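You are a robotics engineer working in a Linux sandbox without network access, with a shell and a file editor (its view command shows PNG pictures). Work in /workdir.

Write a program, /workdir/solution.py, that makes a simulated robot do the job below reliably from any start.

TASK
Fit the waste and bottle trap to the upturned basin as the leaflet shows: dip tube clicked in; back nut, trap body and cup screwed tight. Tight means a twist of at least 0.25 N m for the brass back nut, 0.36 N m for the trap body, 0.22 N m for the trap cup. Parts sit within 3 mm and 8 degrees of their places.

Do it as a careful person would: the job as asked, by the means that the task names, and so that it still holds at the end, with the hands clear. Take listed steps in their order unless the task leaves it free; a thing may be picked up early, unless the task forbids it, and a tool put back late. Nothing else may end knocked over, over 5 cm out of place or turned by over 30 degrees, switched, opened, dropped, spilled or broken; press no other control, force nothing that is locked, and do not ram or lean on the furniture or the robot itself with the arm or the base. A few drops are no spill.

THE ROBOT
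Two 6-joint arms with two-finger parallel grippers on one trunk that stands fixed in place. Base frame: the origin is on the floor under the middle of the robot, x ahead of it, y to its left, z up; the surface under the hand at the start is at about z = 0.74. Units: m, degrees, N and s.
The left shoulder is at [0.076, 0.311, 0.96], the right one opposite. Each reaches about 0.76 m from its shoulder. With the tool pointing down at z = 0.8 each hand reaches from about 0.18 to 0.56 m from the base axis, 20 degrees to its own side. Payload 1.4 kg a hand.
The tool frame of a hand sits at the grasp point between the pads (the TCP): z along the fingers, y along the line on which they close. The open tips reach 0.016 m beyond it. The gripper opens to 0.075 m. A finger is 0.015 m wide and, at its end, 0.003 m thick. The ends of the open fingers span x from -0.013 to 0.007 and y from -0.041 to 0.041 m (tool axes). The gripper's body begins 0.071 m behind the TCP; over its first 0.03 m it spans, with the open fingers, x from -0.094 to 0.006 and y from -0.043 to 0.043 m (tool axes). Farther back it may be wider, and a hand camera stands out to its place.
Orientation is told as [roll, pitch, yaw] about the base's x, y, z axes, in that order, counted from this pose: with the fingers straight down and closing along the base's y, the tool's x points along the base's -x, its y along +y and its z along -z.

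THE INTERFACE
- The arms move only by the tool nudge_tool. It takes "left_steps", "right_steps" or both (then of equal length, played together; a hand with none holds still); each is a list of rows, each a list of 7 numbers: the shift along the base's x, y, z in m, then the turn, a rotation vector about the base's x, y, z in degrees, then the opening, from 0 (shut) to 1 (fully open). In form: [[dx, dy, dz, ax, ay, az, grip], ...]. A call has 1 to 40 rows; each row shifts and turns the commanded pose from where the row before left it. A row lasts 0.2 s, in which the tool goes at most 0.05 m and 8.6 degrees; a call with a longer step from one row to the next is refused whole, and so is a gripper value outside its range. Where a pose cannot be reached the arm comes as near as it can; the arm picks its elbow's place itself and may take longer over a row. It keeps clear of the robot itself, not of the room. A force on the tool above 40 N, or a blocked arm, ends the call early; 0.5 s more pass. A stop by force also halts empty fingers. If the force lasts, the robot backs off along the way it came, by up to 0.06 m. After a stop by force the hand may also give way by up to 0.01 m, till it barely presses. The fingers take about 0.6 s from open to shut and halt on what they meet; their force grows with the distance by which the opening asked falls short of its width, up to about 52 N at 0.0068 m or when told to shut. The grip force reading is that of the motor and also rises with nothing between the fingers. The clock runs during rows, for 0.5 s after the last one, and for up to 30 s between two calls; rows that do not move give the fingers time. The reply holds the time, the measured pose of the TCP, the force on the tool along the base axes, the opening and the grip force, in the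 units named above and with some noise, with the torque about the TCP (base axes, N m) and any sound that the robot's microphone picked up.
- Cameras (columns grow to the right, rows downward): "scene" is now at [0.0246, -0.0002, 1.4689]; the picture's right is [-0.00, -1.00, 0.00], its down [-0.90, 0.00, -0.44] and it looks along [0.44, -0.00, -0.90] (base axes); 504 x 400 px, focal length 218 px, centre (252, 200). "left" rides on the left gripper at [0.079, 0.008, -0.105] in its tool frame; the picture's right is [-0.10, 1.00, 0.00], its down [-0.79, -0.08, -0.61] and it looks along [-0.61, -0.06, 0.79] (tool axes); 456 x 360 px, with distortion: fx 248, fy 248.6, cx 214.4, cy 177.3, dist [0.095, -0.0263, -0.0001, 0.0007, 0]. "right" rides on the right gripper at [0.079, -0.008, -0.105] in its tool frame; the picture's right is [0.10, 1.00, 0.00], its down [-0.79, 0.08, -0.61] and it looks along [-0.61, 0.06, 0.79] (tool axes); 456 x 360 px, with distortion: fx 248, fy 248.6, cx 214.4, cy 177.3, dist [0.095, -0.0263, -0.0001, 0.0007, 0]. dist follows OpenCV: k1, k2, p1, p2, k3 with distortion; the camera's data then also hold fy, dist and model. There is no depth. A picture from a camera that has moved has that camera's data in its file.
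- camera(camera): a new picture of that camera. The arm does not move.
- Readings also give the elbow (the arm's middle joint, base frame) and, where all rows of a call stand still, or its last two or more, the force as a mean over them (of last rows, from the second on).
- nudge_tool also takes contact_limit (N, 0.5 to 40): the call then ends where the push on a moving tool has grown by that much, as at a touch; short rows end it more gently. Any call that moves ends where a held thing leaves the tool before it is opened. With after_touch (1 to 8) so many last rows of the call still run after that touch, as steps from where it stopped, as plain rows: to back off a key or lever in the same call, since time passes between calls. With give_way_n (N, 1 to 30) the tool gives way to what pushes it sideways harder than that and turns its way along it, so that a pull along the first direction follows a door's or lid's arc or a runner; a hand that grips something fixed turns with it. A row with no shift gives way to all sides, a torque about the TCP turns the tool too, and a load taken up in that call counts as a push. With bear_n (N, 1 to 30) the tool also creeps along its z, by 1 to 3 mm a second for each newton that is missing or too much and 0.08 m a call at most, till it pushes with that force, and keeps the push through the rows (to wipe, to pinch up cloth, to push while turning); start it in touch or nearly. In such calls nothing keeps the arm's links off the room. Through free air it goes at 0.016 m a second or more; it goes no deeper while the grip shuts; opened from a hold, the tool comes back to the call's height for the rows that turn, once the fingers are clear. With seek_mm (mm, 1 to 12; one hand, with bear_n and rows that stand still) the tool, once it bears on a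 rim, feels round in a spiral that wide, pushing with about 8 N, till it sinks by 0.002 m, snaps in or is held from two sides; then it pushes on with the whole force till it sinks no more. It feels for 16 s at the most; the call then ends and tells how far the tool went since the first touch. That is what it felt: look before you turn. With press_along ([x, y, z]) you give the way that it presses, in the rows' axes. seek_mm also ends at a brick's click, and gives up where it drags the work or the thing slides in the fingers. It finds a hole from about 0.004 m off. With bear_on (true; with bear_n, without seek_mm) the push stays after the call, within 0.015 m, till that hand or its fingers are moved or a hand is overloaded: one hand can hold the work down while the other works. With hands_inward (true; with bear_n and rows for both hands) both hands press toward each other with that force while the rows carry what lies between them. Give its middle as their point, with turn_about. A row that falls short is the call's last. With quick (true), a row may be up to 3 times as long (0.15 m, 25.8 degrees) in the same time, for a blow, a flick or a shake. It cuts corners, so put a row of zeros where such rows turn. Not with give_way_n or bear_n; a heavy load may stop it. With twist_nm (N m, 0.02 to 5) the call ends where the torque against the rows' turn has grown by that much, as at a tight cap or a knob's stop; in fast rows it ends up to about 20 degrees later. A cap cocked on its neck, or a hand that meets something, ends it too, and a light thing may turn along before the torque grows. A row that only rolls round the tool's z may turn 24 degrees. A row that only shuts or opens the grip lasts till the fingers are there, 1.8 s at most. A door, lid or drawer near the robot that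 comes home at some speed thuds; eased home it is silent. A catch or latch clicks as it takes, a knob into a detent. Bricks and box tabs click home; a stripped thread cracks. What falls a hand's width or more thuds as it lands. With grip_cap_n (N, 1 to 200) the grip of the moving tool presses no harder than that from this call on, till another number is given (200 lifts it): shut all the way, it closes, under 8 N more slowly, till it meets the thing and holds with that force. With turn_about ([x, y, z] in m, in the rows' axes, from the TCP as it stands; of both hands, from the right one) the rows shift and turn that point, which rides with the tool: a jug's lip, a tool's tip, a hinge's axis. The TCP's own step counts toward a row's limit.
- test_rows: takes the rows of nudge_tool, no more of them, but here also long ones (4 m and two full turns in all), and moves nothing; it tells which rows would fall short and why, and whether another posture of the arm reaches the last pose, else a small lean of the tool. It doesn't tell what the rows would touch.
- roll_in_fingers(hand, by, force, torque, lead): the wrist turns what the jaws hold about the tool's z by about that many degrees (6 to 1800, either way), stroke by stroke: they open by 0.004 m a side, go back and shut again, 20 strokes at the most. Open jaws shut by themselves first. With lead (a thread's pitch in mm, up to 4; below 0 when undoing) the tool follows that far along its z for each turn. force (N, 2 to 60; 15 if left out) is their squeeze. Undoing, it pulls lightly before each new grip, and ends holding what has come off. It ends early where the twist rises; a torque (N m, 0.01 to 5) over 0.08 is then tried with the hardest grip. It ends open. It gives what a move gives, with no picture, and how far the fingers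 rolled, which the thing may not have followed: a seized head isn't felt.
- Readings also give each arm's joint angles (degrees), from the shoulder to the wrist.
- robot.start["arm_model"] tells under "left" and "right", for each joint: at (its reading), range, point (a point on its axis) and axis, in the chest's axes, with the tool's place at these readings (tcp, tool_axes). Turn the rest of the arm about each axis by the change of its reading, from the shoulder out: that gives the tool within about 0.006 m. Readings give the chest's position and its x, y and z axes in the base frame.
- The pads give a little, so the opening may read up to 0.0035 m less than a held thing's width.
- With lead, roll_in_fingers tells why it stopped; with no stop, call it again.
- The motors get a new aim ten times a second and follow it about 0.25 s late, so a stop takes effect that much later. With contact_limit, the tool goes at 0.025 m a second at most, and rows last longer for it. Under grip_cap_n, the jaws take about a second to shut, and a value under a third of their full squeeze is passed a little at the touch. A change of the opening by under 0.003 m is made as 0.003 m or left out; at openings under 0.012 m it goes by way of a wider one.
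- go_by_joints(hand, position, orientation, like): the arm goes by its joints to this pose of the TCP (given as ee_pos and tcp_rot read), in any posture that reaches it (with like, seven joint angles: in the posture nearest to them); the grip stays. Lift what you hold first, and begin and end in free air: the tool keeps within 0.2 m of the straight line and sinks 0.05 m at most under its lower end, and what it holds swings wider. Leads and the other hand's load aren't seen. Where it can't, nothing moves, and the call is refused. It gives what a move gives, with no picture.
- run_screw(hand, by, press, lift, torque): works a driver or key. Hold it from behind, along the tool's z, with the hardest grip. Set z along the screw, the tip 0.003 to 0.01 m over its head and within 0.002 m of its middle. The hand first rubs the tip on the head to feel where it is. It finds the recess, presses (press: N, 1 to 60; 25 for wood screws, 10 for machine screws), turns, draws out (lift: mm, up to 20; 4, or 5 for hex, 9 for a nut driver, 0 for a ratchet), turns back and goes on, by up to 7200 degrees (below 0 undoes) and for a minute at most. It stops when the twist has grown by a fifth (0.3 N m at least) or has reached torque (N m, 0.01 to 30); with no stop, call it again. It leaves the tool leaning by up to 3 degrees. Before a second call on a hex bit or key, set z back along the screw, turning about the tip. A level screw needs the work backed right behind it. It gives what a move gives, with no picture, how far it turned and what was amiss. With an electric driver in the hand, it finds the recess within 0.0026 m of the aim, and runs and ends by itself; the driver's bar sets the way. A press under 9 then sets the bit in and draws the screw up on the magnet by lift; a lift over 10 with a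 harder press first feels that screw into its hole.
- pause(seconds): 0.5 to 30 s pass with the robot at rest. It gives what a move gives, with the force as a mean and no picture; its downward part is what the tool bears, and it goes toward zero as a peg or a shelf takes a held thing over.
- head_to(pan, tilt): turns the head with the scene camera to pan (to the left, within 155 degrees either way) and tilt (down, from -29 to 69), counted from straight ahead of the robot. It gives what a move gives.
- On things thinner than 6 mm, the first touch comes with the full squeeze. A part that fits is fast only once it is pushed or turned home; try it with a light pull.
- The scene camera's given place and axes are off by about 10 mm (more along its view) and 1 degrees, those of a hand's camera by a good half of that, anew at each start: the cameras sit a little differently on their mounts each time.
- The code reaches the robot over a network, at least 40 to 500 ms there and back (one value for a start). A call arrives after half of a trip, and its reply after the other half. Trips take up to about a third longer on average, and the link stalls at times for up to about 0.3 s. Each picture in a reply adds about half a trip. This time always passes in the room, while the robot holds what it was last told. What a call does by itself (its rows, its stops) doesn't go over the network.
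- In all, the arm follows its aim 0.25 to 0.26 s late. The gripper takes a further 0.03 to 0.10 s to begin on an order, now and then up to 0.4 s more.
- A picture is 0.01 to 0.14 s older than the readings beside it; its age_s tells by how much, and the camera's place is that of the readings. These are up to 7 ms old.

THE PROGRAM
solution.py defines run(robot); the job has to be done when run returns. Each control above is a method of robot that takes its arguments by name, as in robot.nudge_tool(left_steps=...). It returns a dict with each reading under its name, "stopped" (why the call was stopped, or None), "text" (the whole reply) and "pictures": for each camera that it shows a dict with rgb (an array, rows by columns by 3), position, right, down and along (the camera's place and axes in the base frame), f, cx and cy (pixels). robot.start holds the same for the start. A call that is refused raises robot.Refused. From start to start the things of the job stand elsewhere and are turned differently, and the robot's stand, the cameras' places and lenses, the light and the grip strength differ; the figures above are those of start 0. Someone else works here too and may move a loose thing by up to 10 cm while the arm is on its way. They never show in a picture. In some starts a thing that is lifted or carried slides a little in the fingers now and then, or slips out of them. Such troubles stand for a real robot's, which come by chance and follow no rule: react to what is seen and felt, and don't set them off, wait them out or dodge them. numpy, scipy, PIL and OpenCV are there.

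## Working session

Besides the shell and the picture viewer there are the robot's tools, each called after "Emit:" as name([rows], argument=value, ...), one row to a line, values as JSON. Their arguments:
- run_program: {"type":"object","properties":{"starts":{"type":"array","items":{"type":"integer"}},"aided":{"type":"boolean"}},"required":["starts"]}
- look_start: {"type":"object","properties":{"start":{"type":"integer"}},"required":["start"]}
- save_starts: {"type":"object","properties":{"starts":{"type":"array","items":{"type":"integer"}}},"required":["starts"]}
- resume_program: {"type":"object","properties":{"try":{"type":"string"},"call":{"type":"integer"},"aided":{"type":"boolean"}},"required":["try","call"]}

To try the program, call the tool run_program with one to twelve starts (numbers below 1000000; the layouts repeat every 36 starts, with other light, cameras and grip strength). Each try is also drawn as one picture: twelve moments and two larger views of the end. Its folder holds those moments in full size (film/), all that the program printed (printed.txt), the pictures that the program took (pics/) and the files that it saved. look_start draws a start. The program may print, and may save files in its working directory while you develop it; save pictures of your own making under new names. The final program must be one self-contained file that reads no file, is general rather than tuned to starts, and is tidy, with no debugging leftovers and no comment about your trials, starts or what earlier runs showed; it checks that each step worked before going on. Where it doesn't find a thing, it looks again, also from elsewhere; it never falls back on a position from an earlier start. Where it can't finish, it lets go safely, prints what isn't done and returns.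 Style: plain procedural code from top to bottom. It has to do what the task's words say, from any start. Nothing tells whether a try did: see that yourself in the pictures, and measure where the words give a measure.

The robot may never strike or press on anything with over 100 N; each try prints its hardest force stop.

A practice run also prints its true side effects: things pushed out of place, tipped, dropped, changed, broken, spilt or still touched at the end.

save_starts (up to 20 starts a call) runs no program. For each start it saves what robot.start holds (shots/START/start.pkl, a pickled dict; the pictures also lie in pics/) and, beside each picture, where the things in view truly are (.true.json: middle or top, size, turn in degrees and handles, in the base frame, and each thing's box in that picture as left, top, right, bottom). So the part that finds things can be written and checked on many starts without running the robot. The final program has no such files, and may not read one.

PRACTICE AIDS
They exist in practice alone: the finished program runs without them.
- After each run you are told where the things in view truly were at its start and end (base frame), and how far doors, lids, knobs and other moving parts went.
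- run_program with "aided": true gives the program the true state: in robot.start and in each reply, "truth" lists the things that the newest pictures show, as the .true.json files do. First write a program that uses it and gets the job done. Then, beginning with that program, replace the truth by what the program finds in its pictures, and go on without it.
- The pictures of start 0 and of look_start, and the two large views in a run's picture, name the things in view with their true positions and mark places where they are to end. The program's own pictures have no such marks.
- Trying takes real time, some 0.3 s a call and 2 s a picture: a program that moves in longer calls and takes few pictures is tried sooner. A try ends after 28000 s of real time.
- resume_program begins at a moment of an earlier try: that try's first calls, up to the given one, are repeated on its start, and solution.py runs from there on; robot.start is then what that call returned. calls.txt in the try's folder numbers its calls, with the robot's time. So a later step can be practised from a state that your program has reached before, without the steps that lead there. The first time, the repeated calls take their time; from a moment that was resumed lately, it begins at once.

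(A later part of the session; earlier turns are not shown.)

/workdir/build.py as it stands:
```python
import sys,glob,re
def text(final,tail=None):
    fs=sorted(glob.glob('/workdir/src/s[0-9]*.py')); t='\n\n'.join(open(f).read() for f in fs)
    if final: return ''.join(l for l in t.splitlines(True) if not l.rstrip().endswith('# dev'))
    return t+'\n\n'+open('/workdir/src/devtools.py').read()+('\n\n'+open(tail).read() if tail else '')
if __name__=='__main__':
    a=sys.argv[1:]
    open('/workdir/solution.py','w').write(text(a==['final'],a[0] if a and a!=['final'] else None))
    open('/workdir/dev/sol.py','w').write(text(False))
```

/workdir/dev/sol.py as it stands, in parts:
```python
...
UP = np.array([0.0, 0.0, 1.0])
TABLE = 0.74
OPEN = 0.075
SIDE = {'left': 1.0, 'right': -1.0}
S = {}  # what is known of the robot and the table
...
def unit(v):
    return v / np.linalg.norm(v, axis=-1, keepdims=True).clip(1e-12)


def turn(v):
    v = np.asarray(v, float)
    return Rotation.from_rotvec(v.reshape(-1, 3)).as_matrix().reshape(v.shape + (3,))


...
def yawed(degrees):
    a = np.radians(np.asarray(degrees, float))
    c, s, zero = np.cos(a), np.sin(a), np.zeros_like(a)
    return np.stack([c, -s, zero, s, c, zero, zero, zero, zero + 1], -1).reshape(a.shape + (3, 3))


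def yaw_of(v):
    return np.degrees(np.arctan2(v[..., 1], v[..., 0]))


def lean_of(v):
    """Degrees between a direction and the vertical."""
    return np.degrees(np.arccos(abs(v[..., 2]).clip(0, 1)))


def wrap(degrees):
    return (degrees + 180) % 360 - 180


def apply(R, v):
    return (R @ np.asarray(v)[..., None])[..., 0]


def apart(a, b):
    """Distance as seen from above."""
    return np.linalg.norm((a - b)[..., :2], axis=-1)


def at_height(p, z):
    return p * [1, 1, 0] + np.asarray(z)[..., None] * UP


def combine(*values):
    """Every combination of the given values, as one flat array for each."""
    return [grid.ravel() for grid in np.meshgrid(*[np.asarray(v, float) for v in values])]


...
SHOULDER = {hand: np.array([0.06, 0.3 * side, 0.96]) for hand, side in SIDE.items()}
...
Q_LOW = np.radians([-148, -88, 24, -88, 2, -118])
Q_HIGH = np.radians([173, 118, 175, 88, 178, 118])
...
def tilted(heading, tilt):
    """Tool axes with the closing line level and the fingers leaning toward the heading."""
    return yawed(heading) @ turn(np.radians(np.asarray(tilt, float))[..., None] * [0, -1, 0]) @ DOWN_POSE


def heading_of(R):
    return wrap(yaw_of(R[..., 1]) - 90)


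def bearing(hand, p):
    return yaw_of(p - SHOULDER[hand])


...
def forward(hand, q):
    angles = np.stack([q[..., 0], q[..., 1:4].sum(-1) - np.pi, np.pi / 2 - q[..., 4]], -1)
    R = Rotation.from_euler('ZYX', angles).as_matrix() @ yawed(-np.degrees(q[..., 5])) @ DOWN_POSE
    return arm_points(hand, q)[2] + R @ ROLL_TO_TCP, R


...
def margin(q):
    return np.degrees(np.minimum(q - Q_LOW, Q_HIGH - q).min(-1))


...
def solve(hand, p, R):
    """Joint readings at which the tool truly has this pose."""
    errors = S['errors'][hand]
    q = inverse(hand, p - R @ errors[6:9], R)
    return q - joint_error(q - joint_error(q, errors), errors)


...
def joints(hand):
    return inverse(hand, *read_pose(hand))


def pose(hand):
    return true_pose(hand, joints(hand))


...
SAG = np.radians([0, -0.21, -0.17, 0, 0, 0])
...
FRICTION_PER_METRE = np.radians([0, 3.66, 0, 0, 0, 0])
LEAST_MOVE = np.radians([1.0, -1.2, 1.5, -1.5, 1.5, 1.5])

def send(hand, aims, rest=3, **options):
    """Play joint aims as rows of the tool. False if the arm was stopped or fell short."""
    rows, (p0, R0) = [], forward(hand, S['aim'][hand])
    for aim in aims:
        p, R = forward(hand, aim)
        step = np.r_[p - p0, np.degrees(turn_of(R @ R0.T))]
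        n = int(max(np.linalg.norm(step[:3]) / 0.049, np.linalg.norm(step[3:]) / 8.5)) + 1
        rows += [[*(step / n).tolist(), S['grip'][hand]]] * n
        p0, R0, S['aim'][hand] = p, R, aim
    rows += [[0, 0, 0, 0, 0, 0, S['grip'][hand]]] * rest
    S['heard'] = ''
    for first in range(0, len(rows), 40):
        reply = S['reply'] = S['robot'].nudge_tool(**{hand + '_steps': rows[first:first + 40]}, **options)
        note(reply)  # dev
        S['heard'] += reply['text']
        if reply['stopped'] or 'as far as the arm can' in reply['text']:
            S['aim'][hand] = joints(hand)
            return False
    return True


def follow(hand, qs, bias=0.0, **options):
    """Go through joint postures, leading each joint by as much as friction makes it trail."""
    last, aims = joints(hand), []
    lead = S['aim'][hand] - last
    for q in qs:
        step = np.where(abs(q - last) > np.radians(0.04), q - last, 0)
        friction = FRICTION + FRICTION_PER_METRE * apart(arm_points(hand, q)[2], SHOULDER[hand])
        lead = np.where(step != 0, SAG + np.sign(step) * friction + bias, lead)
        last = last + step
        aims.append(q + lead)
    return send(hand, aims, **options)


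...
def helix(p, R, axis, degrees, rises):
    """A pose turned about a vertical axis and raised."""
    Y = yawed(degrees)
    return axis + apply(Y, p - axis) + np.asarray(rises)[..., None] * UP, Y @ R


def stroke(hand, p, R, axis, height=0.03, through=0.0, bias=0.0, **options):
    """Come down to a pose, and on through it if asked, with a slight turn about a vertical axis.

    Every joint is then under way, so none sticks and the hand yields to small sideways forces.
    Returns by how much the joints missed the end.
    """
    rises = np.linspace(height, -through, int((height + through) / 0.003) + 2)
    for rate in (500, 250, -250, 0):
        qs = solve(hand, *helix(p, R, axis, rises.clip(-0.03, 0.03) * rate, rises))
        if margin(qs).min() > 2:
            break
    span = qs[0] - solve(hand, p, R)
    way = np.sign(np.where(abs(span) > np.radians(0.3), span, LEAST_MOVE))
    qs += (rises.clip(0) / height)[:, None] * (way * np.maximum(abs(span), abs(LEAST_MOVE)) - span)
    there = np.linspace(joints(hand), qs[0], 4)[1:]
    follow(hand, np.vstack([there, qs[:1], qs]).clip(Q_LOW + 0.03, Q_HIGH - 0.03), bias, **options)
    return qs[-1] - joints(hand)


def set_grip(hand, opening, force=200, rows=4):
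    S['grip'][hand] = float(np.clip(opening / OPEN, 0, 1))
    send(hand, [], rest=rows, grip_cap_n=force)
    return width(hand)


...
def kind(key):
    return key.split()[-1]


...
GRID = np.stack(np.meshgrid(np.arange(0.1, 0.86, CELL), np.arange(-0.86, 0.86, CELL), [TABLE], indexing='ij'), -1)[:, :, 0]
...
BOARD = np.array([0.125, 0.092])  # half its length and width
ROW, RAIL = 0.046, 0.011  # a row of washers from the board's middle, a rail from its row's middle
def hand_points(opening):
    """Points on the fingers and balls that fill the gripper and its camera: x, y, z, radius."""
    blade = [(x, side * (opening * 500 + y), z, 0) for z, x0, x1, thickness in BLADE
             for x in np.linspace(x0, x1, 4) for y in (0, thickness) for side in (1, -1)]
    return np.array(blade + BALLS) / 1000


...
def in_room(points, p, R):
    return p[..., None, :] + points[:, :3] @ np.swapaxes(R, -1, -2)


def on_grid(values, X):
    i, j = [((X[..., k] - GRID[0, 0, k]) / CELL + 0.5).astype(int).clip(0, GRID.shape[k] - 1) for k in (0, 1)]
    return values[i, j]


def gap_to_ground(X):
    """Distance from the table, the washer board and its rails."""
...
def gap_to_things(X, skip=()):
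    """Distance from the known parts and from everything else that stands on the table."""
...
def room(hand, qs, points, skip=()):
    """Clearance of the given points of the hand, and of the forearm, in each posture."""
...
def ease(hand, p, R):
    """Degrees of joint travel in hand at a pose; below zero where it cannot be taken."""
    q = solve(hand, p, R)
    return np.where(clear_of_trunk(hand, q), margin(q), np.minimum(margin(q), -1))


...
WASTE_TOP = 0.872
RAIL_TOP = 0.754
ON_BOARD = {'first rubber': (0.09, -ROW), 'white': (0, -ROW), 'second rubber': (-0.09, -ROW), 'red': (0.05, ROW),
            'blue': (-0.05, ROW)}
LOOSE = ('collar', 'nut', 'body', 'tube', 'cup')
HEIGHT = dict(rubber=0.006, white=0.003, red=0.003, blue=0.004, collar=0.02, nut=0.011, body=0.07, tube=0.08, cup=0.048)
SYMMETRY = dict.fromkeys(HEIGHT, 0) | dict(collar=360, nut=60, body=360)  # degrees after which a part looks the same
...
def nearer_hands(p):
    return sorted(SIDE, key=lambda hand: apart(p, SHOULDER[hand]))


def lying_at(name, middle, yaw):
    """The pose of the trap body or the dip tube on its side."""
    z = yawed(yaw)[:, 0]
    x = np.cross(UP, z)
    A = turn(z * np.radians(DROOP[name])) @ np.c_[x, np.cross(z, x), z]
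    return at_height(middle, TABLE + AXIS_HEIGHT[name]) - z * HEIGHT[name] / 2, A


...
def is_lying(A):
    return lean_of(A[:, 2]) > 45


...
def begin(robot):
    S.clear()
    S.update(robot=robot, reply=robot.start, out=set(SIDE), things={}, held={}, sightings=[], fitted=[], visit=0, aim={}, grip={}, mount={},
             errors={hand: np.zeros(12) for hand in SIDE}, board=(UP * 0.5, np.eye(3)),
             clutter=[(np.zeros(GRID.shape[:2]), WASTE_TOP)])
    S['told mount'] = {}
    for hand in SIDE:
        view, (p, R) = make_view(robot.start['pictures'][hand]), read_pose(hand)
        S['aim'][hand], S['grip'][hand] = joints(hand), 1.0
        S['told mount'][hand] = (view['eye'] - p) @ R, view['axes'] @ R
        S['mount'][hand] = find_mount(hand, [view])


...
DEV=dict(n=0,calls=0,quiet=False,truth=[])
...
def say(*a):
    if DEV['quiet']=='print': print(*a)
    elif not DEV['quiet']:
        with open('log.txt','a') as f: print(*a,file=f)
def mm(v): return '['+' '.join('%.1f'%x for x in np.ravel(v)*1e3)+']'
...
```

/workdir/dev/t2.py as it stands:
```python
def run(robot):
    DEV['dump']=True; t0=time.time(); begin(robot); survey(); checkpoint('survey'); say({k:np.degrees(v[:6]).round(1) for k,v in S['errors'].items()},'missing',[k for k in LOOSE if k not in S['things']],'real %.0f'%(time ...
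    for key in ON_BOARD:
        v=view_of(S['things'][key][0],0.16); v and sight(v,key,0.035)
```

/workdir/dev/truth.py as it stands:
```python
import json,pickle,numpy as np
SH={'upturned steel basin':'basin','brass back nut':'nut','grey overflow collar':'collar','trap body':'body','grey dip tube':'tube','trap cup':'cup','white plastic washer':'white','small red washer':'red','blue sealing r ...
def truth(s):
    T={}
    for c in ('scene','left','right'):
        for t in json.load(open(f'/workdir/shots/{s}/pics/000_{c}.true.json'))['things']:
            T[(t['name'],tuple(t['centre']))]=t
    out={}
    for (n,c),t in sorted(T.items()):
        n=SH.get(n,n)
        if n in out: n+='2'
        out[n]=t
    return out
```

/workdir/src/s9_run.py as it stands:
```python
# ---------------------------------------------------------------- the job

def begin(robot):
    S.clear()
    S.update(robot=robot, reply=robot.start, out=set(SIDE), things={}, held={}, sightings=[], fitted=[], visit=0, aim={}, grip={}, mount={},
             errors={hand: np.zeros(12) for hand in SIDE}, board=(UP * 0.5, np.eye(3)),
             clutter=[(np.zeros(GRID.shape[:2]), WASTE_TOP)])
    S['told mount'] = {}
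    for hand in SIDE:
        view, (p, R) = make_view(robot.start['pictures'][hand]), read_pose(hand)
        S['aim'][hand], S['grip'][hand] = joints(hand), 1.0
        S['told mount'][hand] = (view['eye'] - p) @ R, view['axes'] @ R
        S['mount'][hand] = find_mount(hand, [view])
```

```bash
cd /workdir; python3 - <<'E'
s=open('src/s1_arm.py').read()
old=s[s.index("def stroke(hand"):s.index("def set_grip")]
new='''def stroke(hand, p, R, axis, straight=0.0, bias=0.0):
    """Rise and come down to a pose with a slight turn about a vertical axis, the last stretch straight.

    Every joint then ends a move of its own, so none sticks. Gives by how much the joints missed the pose.
    """
    rises = np.linspace(straight + 0.03, 0, int(straight / 0.005) + 11)
    share = (rises - straight).clip(0) / 0.03
    for twirl in (15, 7, -7, 0):
        qs = solve(hand, *helix(p, R, axis, share * twirl, rises))
        if margin(qs).min() > 2:
            break
    span = qs[0] - solve(hand, p + UP * straight, R)
    way = np.sign(np.where(abs(span) > np.radians(0.3), span, LEAST_MOVE))
    qs += share[:, None] * (way * np.maximum(abs(span), abs(LEAST_MOVE)) - span)
    up = qs[rises > min(pose(hand)[0][2] - p[2] + 0.004, rises[0] - 0.001)][::3][::-1]
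    follow(hand, np.vstack([up, qs[:1], qs]).clip(Q_LOW + 0.03, Q_HIGH - 0.03), bias)
    return qs[-1] - joints(hand)


def come_to(hand, p, R, axis, straight, bias, tolerance):
    """Stroke down to a pose till the hand is there. Gives the joints' extra lead that this took."""
    for _ in range(4):
        miss = stroke(hand, p, R, axis, straight, bias)
        off = (pose(hand)[0] + pose(hand)[1] @ (R.T @ (axis - p)) - axis) * [1, 1, 0.7]
        say('    off', mm(off)) if np.linalg.norm(off) > tolerance else None  # dev
        if np.linalg.norm(off) < tolerance:
            break
        bias = np.clip(bias + 0.7 * miss, -0.025, 0.025)
    return bias


def push_lead(hand, q, force):
    """The lead of the joints under which the tool pushes straight down with this force."""
    p = forward(hand, q)[0]
    return -force * (forward(hand, q + 1e-5 * np.eye(6))[0] - p)[:, 2] / 1e-5 / STIFFNESS


def spiral(hand, p, R, axis, degrees, depth, bias=0.0, force=0.0, **options):
    """From a pose, turn clockwise about a vertical axis and sink, with a growing push."""
    n = int(max(abs(degrees) / 3.2, abs(depth) / 0.003, force / 2)) + 1
    u = np.arange(1, n + 1) / n
    qs = solve(hand, *helix(p, R, axis, -degrees * u, -depth * u))
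    return follow(hand, qs, bias + u[:, None] * push_lead(hand, qs[-1], force), **options)


'''
s=s.replace(old,new)
s=s.replace("""    for q in qs:
        step = np.where""","""    for q, extra in zip(qs, bias + 0 * qs):
        step = np.where""")
s=s.replace("""        lead = np.where(step != 0, SAG + np.sign(step) * friction + bias, lead)
        last = last + step
        aims.append(q + lead)
""","""        lead = np.where(step != 0, SAG + np.sign(step) * friction, lead)
        last = last + step
        aims.append(q + lead + extra)
    S['lead'][hand] = lead
""")
s=s.replace("""    last, aims = joints(hand), []
    lead = S['aim'][hand] - last
""","""    last, lead, aims = joints(hand), S['lead'][hand], []
""")
s=s.replace("""            S['aim'][hand] = joints(hand)
            return False""","""            S['aim'][hand], S['lead'][hand] = joints(hand), np.zeros(6)
            return False""")
s=s.replace("LEAST_MOVE = ","STIFFNESS = np.array([80, 80, 80, 10, 10, 10])  # N m per radian\nLEAST_MOVE = ")
open('src/s1_arm.py','w').write(s)
s=open('src/s9_run.py').read()
s=s.replace("aim={}, grip","aim={}, lead={}, grip").replace("S['aim'][hand], S['grip'][hand] = joints(hand), 1.0","S['aim'][hand], S['lead'][hand], S['grip'][hand] = joints(hand), np.zeros(6), 1.0")
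open('src/s9_run.py','w').write(s)
E
cat > src/s5_grasp.py <<'E'
# ---------------------------------------------------------------- choosing a grasp

ACROSS = dict(rubber=0.059, white=0.059, red=0.04, blue=0.06, collar=0.058, nut=0.053, body=0.052, tube=0.032, cup=0.06)
SQUEEZED = dict(rubber=0.0445, red=0.029, blue=0.038)  # soft rings are held by pressing them oval
FORCE = dict.fromkeys(ACROSS, 15) | dict(nut=20, body=30, tube=20)
# heights over a part's foot: of the pinch, and of the fingertips with the best choice first
PINCH = dict(rubber=0.003, white=0.0015, red=0.0015, blue=0.002, collar=0.012, nut=0.0075, body=0.065, tube=0.066, cup=0.028)
TIPS = dict(rubber=(-0.005, -0.002, 0.001), white=(-0.005, -0.002, 0.0005), red=(-0.003, 0.0005), blue=(-0.005, -0.002, 0.0005),
            collar=(0.005,), nut=(0.0035,), body=(0.0595,), tube=(0.058,), cup=(0.018,))
# heights of a part's foot: on its seat, and level with the top of what is fitted before it
SEAT = {'first rubber': 0.81, 'collar': 0.816, 'second rubber': 0.836, 'white': 0.8418, 'nut': 0.8445, 'red': 0.8693,
        'body': 0.8595, 'tube': 0.876, 'blue': 0.9178, 'cup': 0.922}
TOP = dict.fromkeys(SEAT, WASTE_TOP) | dict(tube=0.93, blue=0.956, cup=0.956)
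HEADING = 20  # degrees from the arm's bearing at which parts are set on the waste
BLADE_EDGE = np.array([(x, 0, z) for z in np.arange(16, -17, -2)
                       for x in (7, np.interp(z, [-16, -8, 0, 8, 16], [-29, -24, -19, -12, -6]))]) / 1000


def pinch_pose(name, foot, heading, tilt, tips):
    """Tool poses round an upright part, with the fingertips that far above its foot."""
    R, t = tilted(heading, tilt), np.radians(tilt) + 0 * np.asarray(heading)
    x = 0.0055 * np.sin(t)
    z = (0.0165 * np.cos(t) + 0.0068 * abs(np.sin(t)) - PINCH[name] + tips - x * np.sin(t)) / np.cos(t)
    return foot + UP * PINCH[name] - apply(R, np.stack([x, 0 * x, z], -1)), R


def upright_grasps(name, c, A):
    """Tool poses, the width they close on, their style, their cost, and the part's pose as it goes with them."""
    headings = np.arange(30, 360, 60) if name == 'nut' else np.arange(0, 360, 10)
    heading, tilt, choice, short = combine(headings, [*range(-40, 51, 5), 53, 56], range(len(TIPS[name])), (0, 0.006))
    p, R = pinch_pose(name, -short[:, None] * yawed(heading)[..., 0], heading, tilt, np.take(TIPS[name], choice.astype(int)))
    turned = A @ yawed(heading * (not SYMMETRY[name]))
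    return (c + p @ A.T, A @ R, np.full(len(p), ACROSS[name]), tilt + 1000 * choice, 3 * choice + 1500 * short,
            np.tile(c, (len(p), 1)), turned)


def end_grasps(c, A, end, inward, across, length):
    """Like upright_grasps, for one end of a part on its side: the fingers lean toward the part and roll round it."""
    lean, roll, flip = combine([0, 15, 30, 40, 50, 58], range(-48, 49, 12), (0, 1))
    inward = unit(at_height(inward, 0))
    R = tilted(yaw_of(inward) + 180 * flip, lean * (1 - 2 * flip))
    edge = BLADE_EDGE @ np.swapaxes(R, 1, 2)
    rise = -0.008 - edge[..., 2].min(1)
    reach = np.where(edge[..., 2] + rise[:, None] < 0.014, edge @ inward, -1).max(1)
    rolled = turn(np.radians(roll)[:, None] * inward)
    p = end + apply(rolled, rise[:, None] * UP + (length - reach)[:, None] * inward)
    return (p, rolled @ R, np.full(len(p), across), lean + 100 * flip + 1e6 * (end @ [1, 2, 0]), (roll / 15) ** 2 + abs(lean - 40) / 20,
            np.tile(c, (len(p), 1)), np.tile(A, (len(p), 1, 1)))


def lying_grasps(name, c, A):
    axis, top = A[:, 2], c + A[:, 2] * HEIGHT[name]
    if name == 'body':
        ends = [(c, A, top, -axis, 0.052, 0.0105), (c, A, c, axis, 0.054, 0.017),
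                (c, A, c + A @ [0.058, 0, 0.039] + UP * 0.002, -A[:, 0], 0.035, 0.02)]
    else:
        ends = [(c, A, top, -axis, ACROSS[name], 0.028)]
        ends += [(top, A * [-1, 1, -1], c, axis, ACROSS[name], 0.028)] * (name == 'tube')
    return [np.concatenate(v) for v in zip(*[end_grasps(*end) for end in ends])]


def opening_for(across):
    return min(OPEN, across + 0.017)


def posture_cost(hand, p, R, rises=(0, 0.045)):
    free = np.min([ease(hand, p + UP * rise, R) for rise in rises], 0)
    return np.where(free > 1, 0.5 * (10 - free).clip(0), np.inf)


def room_cost(hand, key, p, R, across):
    """What it costs in lack of room to have the open and the shut fingers at these poses."""
    qs, cost = solve(hand, p, R), np.zeros(len(p))
    for size in np.unique(across):
        these = across == size
        near, ground = room(hand, qs[these], hand_points(opening_for(size)))
        shut = hand_points(SQUEEZED.get(kind(key), size - 0.002))
        ground = np.minimum(ground, gap_to_ground(in_room(shut[shut[:, 3] == 0], p[these], R[these])).min(1))
        arm = np.minimum(*room(hand, qs[these], shut[shut[:, 3] > 0], [key]))
        cost[these] = 2000 * (0.005 - near).clip(0) + 3000 * (0.002 - ground).clip(0) + 300 * (0.012 - arm).clip(0)
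    return cost


def grasps(hand, key):
    """The best grasp of each style by which a hand can take a part where it is."""
    name, (c, A) = kind(key), S['things'][key]
    options = (lying_grasps if is_lying(A) else upright_grasps)(name, c, A)
    cost = options[4] + posture_cost(hand, *options[:2])
    p, R, across, style, _, c, A, cost = [v[np.isfinite(cost)] for v in (*options, cost)]
    if not len(p):
        return []
    cost += room_cost(hand, key, p, R, across) + 0.01 * abs(wrap(heading_of(R) - bearing(hand, p)))
    best = [np.flatnonzero(style == s)[cost[style == s].argmin()] for s in np.unique(style)]
    return [dict(hand=hand, cost=cost[i], across=across[i], part=(c[i], A[i]), hold=((c[i] - p[i]) @ R[i], R[i].T @ A[i]))
            for i in best]


def tool_at(hold, c, A):
    """The tool pose at which a part that is held like this has the pose (c, A)."""
    R = A @ hold[1].T
    return c - R @ hold[0], R


def tool_over(hold, foot, heading):
    """The tool pose with this heading at which the held part stands upright at foot."""
    up = hold[1][:, 2]
    R = tilted(heading, np.degrees(np.arctan2(-up[0], -up[2])))
    R = turn(np.cross(R @ up, UP)) @ R
    return foot - R @ hold[0], R


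def fitting_cost(hand, key, hold):
    """How awkward it is to set a part on the waste when it is held like this."""
    axis = S['things']['waste'][0]
    p, R = tool_over(hold, at_height(axis, SEAT[key]), bearing(hand, axis) + HEADING + np.array([10, 0, -20]))
    tilt = np.degrees(np.arctan2(-hold[1][0, 2], -hold[1][2, 2]))
    return 2 * posture_cost(hand, p, R, (0, TOP[key] + 0.04 - SEAT[key])).max() + ((tilt - 15) / 10) ** 2


def best_tilts(key):
    """For each hand, the cost and the tilt of the grasp that would suit the waste best."""
    name, best = kind(key), {}
    for hand in SIDE:
        holds = [(tilt, *pinch_pose(name, np.zeros(3), 0, tilt, TIPS[name][0])) for tilt in range(0, 56, 5)]
        best[hand] = min((fitting_cost(hand, key, (-p @ R, R.T)), tilt) for tilt, p, R in holds)
    return best


def free_spots(key):
    """Places where a part can be put down, and how much each lacks in room."""
    X = GRID[::5, ::5].reshape(-1, 3)
    c, A = S['board']
    gap = np.min([gap_to_things(X + UP * 0.005, [key]), on_grid(S['edge'], X) + 0.015,
                  np.linalg.norm((abs((X - c) @ A)[:, :2] - BOARD).clip(0), axis=1)], 0)
    wanted = 0.095 if kind(key) in ('body', 'collar', 'tube') else 0.075
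    return X[gap > wanted - 0.035], 250 * (wanted - gap[gap > wanted - 0.035]).clip(0)


def destinations(key):
    """Poses on the table from which a part would be easy to go on with, and their costs."""
    name, (c, A), (spots, tight) = kind(key), S['things'][key], free_spots(key)
    onward = np.min([cost + posture_cost(hand, *pinch_pose(name, spots, bearing(hand, spots), tilt, TIPS[name][-1]))
                     + 20 * abs(apart(spots, SHOULDER[hand]) - 0.33 - 0.003 * tilt)
                     for hand, (cost, tilt) in best_tilts(key).items()], 0)
    cost = tight + onward.clip(0, 60) + 4 * apart(spots, c)
    poses = []
    while np.isfinite(cost).any() and len(poses) < 24 * 25:
        spot = spots[cost.argmin()]
        for yaw in range(0, 360, 15):
            poses.append((spot, yawed(yaw), cost.min()))
        if is_lying(A):
            away = bearing(nearer_hands(spot)[0], spot) + 180
            poses += [(*lying_at(name, spot, away + k), cost.min() + 25 + abs(k) / 6) for k in range(-120, 121, 20)]
        cost[apart(spots, spot) < 0.05] = np.inf
    return [np.array(v) for v in zip(*poses)]


def plan_shift(key, options):
    """The best of these grasps for moving a part to a better place, with that place: (cost, grasp, c, A)."""
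    poses, moves = destinations(key), []
    for grasp in sorted(options, key=lambda g: g['cost'])[:50] if poses else ():
        hand, (c, A, cost) = grasp['hand'], poses
        if moves and grasp['cost'] + cost.min() > min(move[0] for move in moves):
            break
        p, R = tool_at(grasp['hold'], c, A)
        cost = cost + posture_cost(hand, p, R) + 100 * (R[:, 2, 2] + 0.5).clip(0) + 0.01 * abs(wrap(heading_of(R) - bearing(hand, p)))
        best = np.argsort(cost)[:40]
        best = best[np.isfinite(cost[best])]
        if len(best):
            parked = S['things'].pop(key)
            total = grasp['cost'] + cost[best] + room_cost(hand, key, p[best], R[best], np.full(len(best), grasp['across']))
            S['things'][key] = parked
            moves.append((total.min(), grasp, c[best[total.argmin()]], A[best[total.argmin()]]))
    return min(moves, key=lambda move: move[0], default=(np.inf, None, None, None))


def plan_move(key):
    """How to take a part, and where to put it down first if it can't go straight to the waste."""
    options = [grasp for hand in SIDE for grasp in grasps(hand, key)]
    lying = is_lying(S['things'][key][1])
    direct = [(g['cost'] + fitting_cost(g['hand'], key, g['hold']), g) for g in options if not lying]
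    cost, grasp = min(direct, key=lambda d: d[0], default=(np.inf, None))
    place = None
    if cost > 15:
        shifted = plan_shift(key, options)
        if shifted[0] + 15 < cost:
            cost, grasp, *place = shifted
    if cost > 150:
        raise RuntimeError(f'the {key} is out of reach')
    R = tool_at(grasp['hold'], *grasp['part'])[1]  # dev
    say(' plan', key, grasp['hand'], 'cost %.0f/%.0f tilt %.0f hd %.0f' % (cost, grasp['cost'], lean_of(R[:, 2]) * np.sign(-R[2, 0]), wrap(heading_of(R) - bearing(grasp['hand'], grasp['part'][0]))), *(['->', mm(place[0][:2]), 'lying' if is_lying(place[1]) else 'up'] if place else []))  # dev
    return grasp, place
E
python3 build.py dev/t2.py
cat > dev/d6.py <<'E'
import sys,glob; sys.path.insert(0,'/workdir/dev')
from sol import *
import sol
from truth import truth
def setup(s):
    T=truth(s); S.clear(); S.update(things={},held={},fitted=[],errors={h:np.zeros(12) for h in SIDE}); th=S['things']
    A=yawed(T['white']['yaw']); S['board']=(np.r_[T['white']['centre'][:2],TABLE]+A[:,1]*ROW,A)
    for k,pl in ON_BOARD.items(): th[k]=at_height(S['board'][0]+A[:,:2]@pl,RAIL_TOP),np.eye(3)
    th['basin']=th['waste']=(np.r_[T['basin']['centre'][:2],WASTE_TOP],np.eye(3))
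    for n in LOOSE:
        if n not in T: continue
        c=np.array(T[n]['centre']); y=T[n]['yaw']
        if n=='tube': th[n]=lying_at(n,c,y+90)
        elif n=='body': th[n]=lying_at(n,c-yawed(y)[:,0]*0.0142,y-90)
        else: th[n]=at_height(c-yawed(y)[:,0]*0.0115*(n=='collar'),TABLE),yawed(y)
    S['clutter']=[(np.ones(GRID.shape[:2]),0.8)]; S['edge']=(GRID[...,0]-0.2).clip(0)*(GRID[...,1]>-0.5)*(GRID[...,0]<0.62)
if __name__=='__main__':
  for s in map(int,sys.argv[1:]):
    setup(s); out=[]; t0=time.time()
    for key in SEAT:
        if key not in S['things']: out.append(key+':?'); continue
        o=''
        for k in range(4):
            L=[]; sol.say=lambda *a:L.extend(a)
            try: g,place=plan_move(key)
            except RuntimeError: o+='X'; break
            w=L[3].split(); o+='%s%s@%s'%(g['hand'][0].upper(),w[1].split('/')[0],w[3])
            if not place: break
            o+='~' if is_lying(place[1]) else '^'; S['things'][key]=tuple(place)
        out.append(key[:3]+':'+o); S['things'].pop(key)
    print(s,*out,'%.0fs'%(time.time()-t0))
E
python3 dev/d6.py 35 0 2 4
```

```text
35 fir:R0@15 col:R1@15 sec:L1@15 whi:L0@15 nut:R0@15 red:L3@20 bod:R2@-40^R0@15 tub:R2@40^R0@20 blu:L2@25 cup:R0@20 3s
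0 fir:L1@15 col:R0@20 sec:L0@15 whi:L0@15 nut:R3@-15^L0@15 red:L2@25 bod:R2@40^R1@25 tub:R5@-40^L1@25 blu:L1@20 cup:R2@30 3s
2 fir:L1@25 col:R34@56 sec:L2@25 whi:L1@25 nut:R0@20 red:L4@25 bod:R11@-46^R1@25 tub:R41@46^R4@35 blu:L5@35 cup:R4@35 2s
4 fir:R6@40 col:R6@35 sec:L12@-20^R12@35 whi:L13@-25^R14@35 nut:R5@35 red:R16@45 bod:R36@30~R10@40^R9@45 tub:L14@40^R12@50 blu:L19@-20^R19@45 cup:R13@50 5s
```

```bash
cd /workdir; python3 dev/d6.py $(seq 0 35) > dev/cover.txt; python3 - <<'E'
import re
for l in open('/workdir/dev/cover.txt'):
    w=l.split(); bad=[x for x in w[1:-1] if 'X' in x or '?' in x or '~' in x or any(int(v)>17 for v in re.findall(r'[LR](\d+)@',x))]
    if bad: print(w[0],*bad)
E
```

```text
2 col:R34@56 tub:R41@46^R4@35
4 bod:R36@30~R10@40^R9@45 blu:L19@-20^R19@45
7 bod:R29@30~R1@40^R0@20
8 bod:R28@-15~R2@40^R0@15
12 bod:R29@40~R29@40~R29@40~R29@40~ tub:R22@46^L2@30
13 col:R22@56
18 bod:L29@32~R18@46^L0@20
21 bod:R52@54~L2@-40^L0@20
23 col:R20@56 cup:R19@56
24 bod:R44@40~L6@32^L0@15
27 bod:R31@-19~R18@46^L1@25
28 bod:R28@-40~R1@40^R0@20
31 bod:R29@-40~R28@-15~R28@-15~R28@-15~
```

```bash
cd /workdir; cat > dev/d7.py <<'E'
from d6 import *
for s in (12,31):
    setup(s); key='body'
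    for k in list(SEAT)[:6]: S['things'].pop(k)
    print(s,mm(S['things']['waste'][0]),best_tilts(key),{k:mm(v[0][:2]) for k,v in S['things'].items()})
    DEV['quiet']='print'
    for i in range(2):
        g,place=plan_move(key); S['things'][key]=tuple(place); print('yaw',yaw_of(place[1][:,2]))
    op=[g for h in SIDE for g in grasps(h,key)]; c,A,cost=destinations(key); up=A[:,2,2]>0.9
    print(len(op),len(c),cost[up].min(),cost[up].max())
    for g in sorted(op,key=lambda g:g['cost'])[:6]:
        p,R=tool_at(g['hold'],c[up],A[up]); pc=posture_cost(g['hand'],p,R); t=cost[up]+pc+100*(R[:,2,2]+.5).clip(0); i=t.argmin()
        print(g['hand'],'%.1f'%g['cost'],mm(g['hold'][0]),'%.1f'%t[i],mm(c[up][i]),R[i,2,2].round(2),room_cost(g['hand'],key,p[i:i+1],R[i:i+1],np.array([g['across']])))
E
cd dev; python3 d7.py | cut -c1-250
```

```text
12 [471.0 47.0 872.0] {'left': (np.float64(1.0), 25), 'right': (np.float64(4.0), 35)} {'blue': '[538.0 393.2]', 'basin': '[471.0 47.0]', 'waste': '[471.0 47.0]', 'body': '[307.8 110.5]', 'tube': '[680.4 -338.3]', 'cup': '[436.0 -175.0]'}
 plan body right cost 29/0 tilt 40 hd 22 -> [332.3 186.5] lying
yaw 157.38013505195977
 plan body right cost 29/0 tilt 40 hd 7 -> [332.3 186.5] lying
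yaw 157.38013505195977
30 629 2.658174016929647 5.385446755841954
right 0.0 [-40.6 -39.0 31.7] 54.4 [300.0 200.0 740.0] 0.0 [198.6394]
right 0.5 [-45.7 -39.0 25.0] 54.0 [300.0 200.0 740.0] 0.0 [179.865]
right 0.5 [-36.1 -39.0 38.5] 55.3 [300.0 200.0 740.0] 0.0 [171.4682]
left 1.3 [-8.2 -0.0 7.1] inf [360.0 560.0 740.0] 0.26 [293.6835]
right 1.3 [-52.3 -39.0 12.7] 54.2 [300.0 200.0 740.0] 0.0 [163.8764]
left 1.3 [44.7 39.0 23.9] 54.4 [280.0 -140.0 740.0] -0.0 [200.7897]
31 [421.0 83.0 872.0] {'left': (np.float64(3.155443620884048e-32), 15), 'right': (np.float64(2.2499999999999987), 30)} {'blue': '[461.6 498.8]', 'basin': '[421.0 83.0]', 'waste': '[421.0 83.0]', 'body': '[345.2 -293.5]', 'tube': '[231.7 -224.3]', 'cu
 plan body right cost 29/1 tilt -40 hd 80 -> [305.9 -76.5] lying
yaw -137.7263109939062
 plan body right cost 28/1 tilt -15 hd 0 -> [305.9 -76.5] lying
yaw -137.7263109939062
29 629 1.7701697684106505 4.809579521446667
right 0.8 [41.6 39.0 31.7] 55.0 [340.0 -140.0 740.0] -0.0 [70.5]
right 1.3 [-8.2 -0.0 7.1] inf [280.0 -100.0 740.0] 0.26 [428.7944]
right 1.3 [44.7 39.0 23.9] 54.9 [520.0 -380.0 740.0] -0.0 [104.3207]
left 1.3 [6.0 0.0 7.3] inf [280.0 -100.0 740.0] 0.5 [508.1964]
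right 2.0 [-81.0 -0.0 8.0] inf [280.0 -100.0 740.0] -0.0 [64.9085]
right 2.1 [46.3 39.0 10.8] 54.7 [520.0 -380.0 740.0] -0.0 [102.0207]
```

```bash
cd /workdir; python3 - <<'E'
s=open('src/s5_grasp.py').read()
old=s[s.index("def destinations(key):"):s.index("def plan_shift")]
new='''def spread(spots, cost, count):
    """The cheapest spots that are not too near each other, with their costs."""
    cost, chosen = cost.copy(), []
    while np.isfinite(cost).any() and len(chosen) < count:
        chosen.append((spots[cost.argmin()], cost.min()))
        cost[apart(spots, chosen[-1][0]) < 0.05] = np.inf
    return chosen


def destinations(key):
    """Poses on the table from which a part would be easy to go on with, and their costs."""
    name, (c, A), (spots, cost) = kind(key), S['things'][key], free_spots(key)
    cost, Y = cost + 4 * apart(spots, c), yawed(np.arange(0, 360, 15))
    onward = np.min([awkward + posture_cost(hand, *pinch_pose(name, spots, bearing(hand, spots), tilt, TIPS[name][-1]))
                     + 20 * abs(apart(spots, SHOULDER[hand]) - 0.33 - 0.003 * tilt)
                     for hand, (awkward, tilt) in best_tilts(key).items()], 0)
    poses = [(spot, A1, total) for spot, total in spread(spots, cost + onward.clip(0, 60), 40) for A1 in Y]
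    if is_lying(A):
        c0, A0 = lying_at(name, np.zeros(3), 0)
        p0, R0, _, _, usual = [v[:len(v) // len(part_ends(name, c0, A0))] for v in lying_grasps(name, c0, A0)[:5]]
        p0, R0 = p0[usual.argmin()], R0[usual.argmin()]
        reach = np.min([abs(apart(spots, shoulder) - 0.45) for shoulder in SHOULDER.values()], 0)
        for spot, total in spread(spots, cost + 40 * reach, 20):
            spot = at_height(spot, 0)
            onward = np.min([posture_cost(hand, spot + Y @ p0, Y @ R0) + abs(wrap(heading_of(Y @ R0) - bearing(hand, spot))) / 10
                             for hand in SIDE], 0)
            poses += zip(spot + Y @ c0, Y @ A0, total + onward + 25)
    return [np.array(v) for v in zip(*poses)]


'''
s=s.replace(old,new)
old=s[s.index("def lying_grasps"):s.index("def opening_for")]
new='''def part_ends(name, c, A):
    """The ends by which a part on its side can be taken; the first one lets it be stood up."""
    axis, top = A[:, 2], c + A[:, 2] * HEIGHT[name]
    if name == 'body':
        return [(c, A, top, -axis, 0.052, 0.0105), (c, A, c, axis, 0.054, 0.017),
                (c, A, c + A @ [0.058, 0, 0.039] + UP * 0.002, -A[:, 0], 0.035, 0.02)]
    other_way = [(top, A * [-1, 1, -1], c, axis, ACROSS[name], 0.028)] if name == 'tube' else []
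    return [(c, A, top, -axis, ACROSS[name], 0.028), *other_way]


def lying_grasps(name, c, A):
    return [np.concatenate(v) for v in zip(*[end_grasps(*end) for end in part_ends(name, c, A)])]


'''
s=s.replace(old,new)
s=s.replace("""        p0, R0, _, _, usual = [v[:len(v) // len(part_ends(name, c0, A0))] for v in lying_grasps(name, c0, A0)[:5]]
""","""        p0, R0, _, _, usual, _, _ = end_grasps(*part_ends(name, c0, A0)[0])
""")
s=s.replace("(roll / 15) ** 2 + abs(lean - 40) / 20,","(roll / 15) ** 2 + abs(lean - 40) / 20 + flip / 10,")
open('src/s5_grasp.py','w').write(s)
E
python3 build.py; python3 dev/d6.py 12 31 4 7 8 18 21 24 27 28 | sed 's/fir.*red:[^ ]*//'
```

```text
12  bod:R29@40~R4@40^L1@25 tub:R22@46^L2@30 blu:L1@25 cup:L4@30 3s
31  bod:R28@-40~R4@40^R2@30 tub:R3@-40^L1@25 blu:L1@20 cup:R6@40 3s
4  bod:R27@40~R10@40^R9@45 tub:L14@40^R12@50 blu:L19@-20^R19@45 cup:R13@50 6s
7  bod:R28@30~R2@40^R0@20 tub:R3@40^R1@25 blu:L5@35 cup:R1@25 3s
8  bod:R29@-0~R2@40^R0@15 tub:R2@-40^R1@25 blu:L1@25 cup:R1@25 3s
18  bod:R28@40~R2@-40^L0@20 tub:R6@-32^L2@30 blu:L2@25 cup:R9@45 3s
21  bod:R39@54~L2@50^L0@20 tub:R5@40^L2@30 blu:L1@25 cup:R12@50 3s
24  bod:R31@40~R2@-40^R1@20 tub:R4@40^R2@30 blu:L1@20 cup:R2@30 2s
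27  bod:R29@-0~R4@40^L1@25 tub:R6@40^L4@35 blu:L3@30 cup:R9@45 3s
28  bod:R28@40~R2@40^R0@20 tub:R4@40^R2@30 blu:L2@25 cup:R2@30 3s
```

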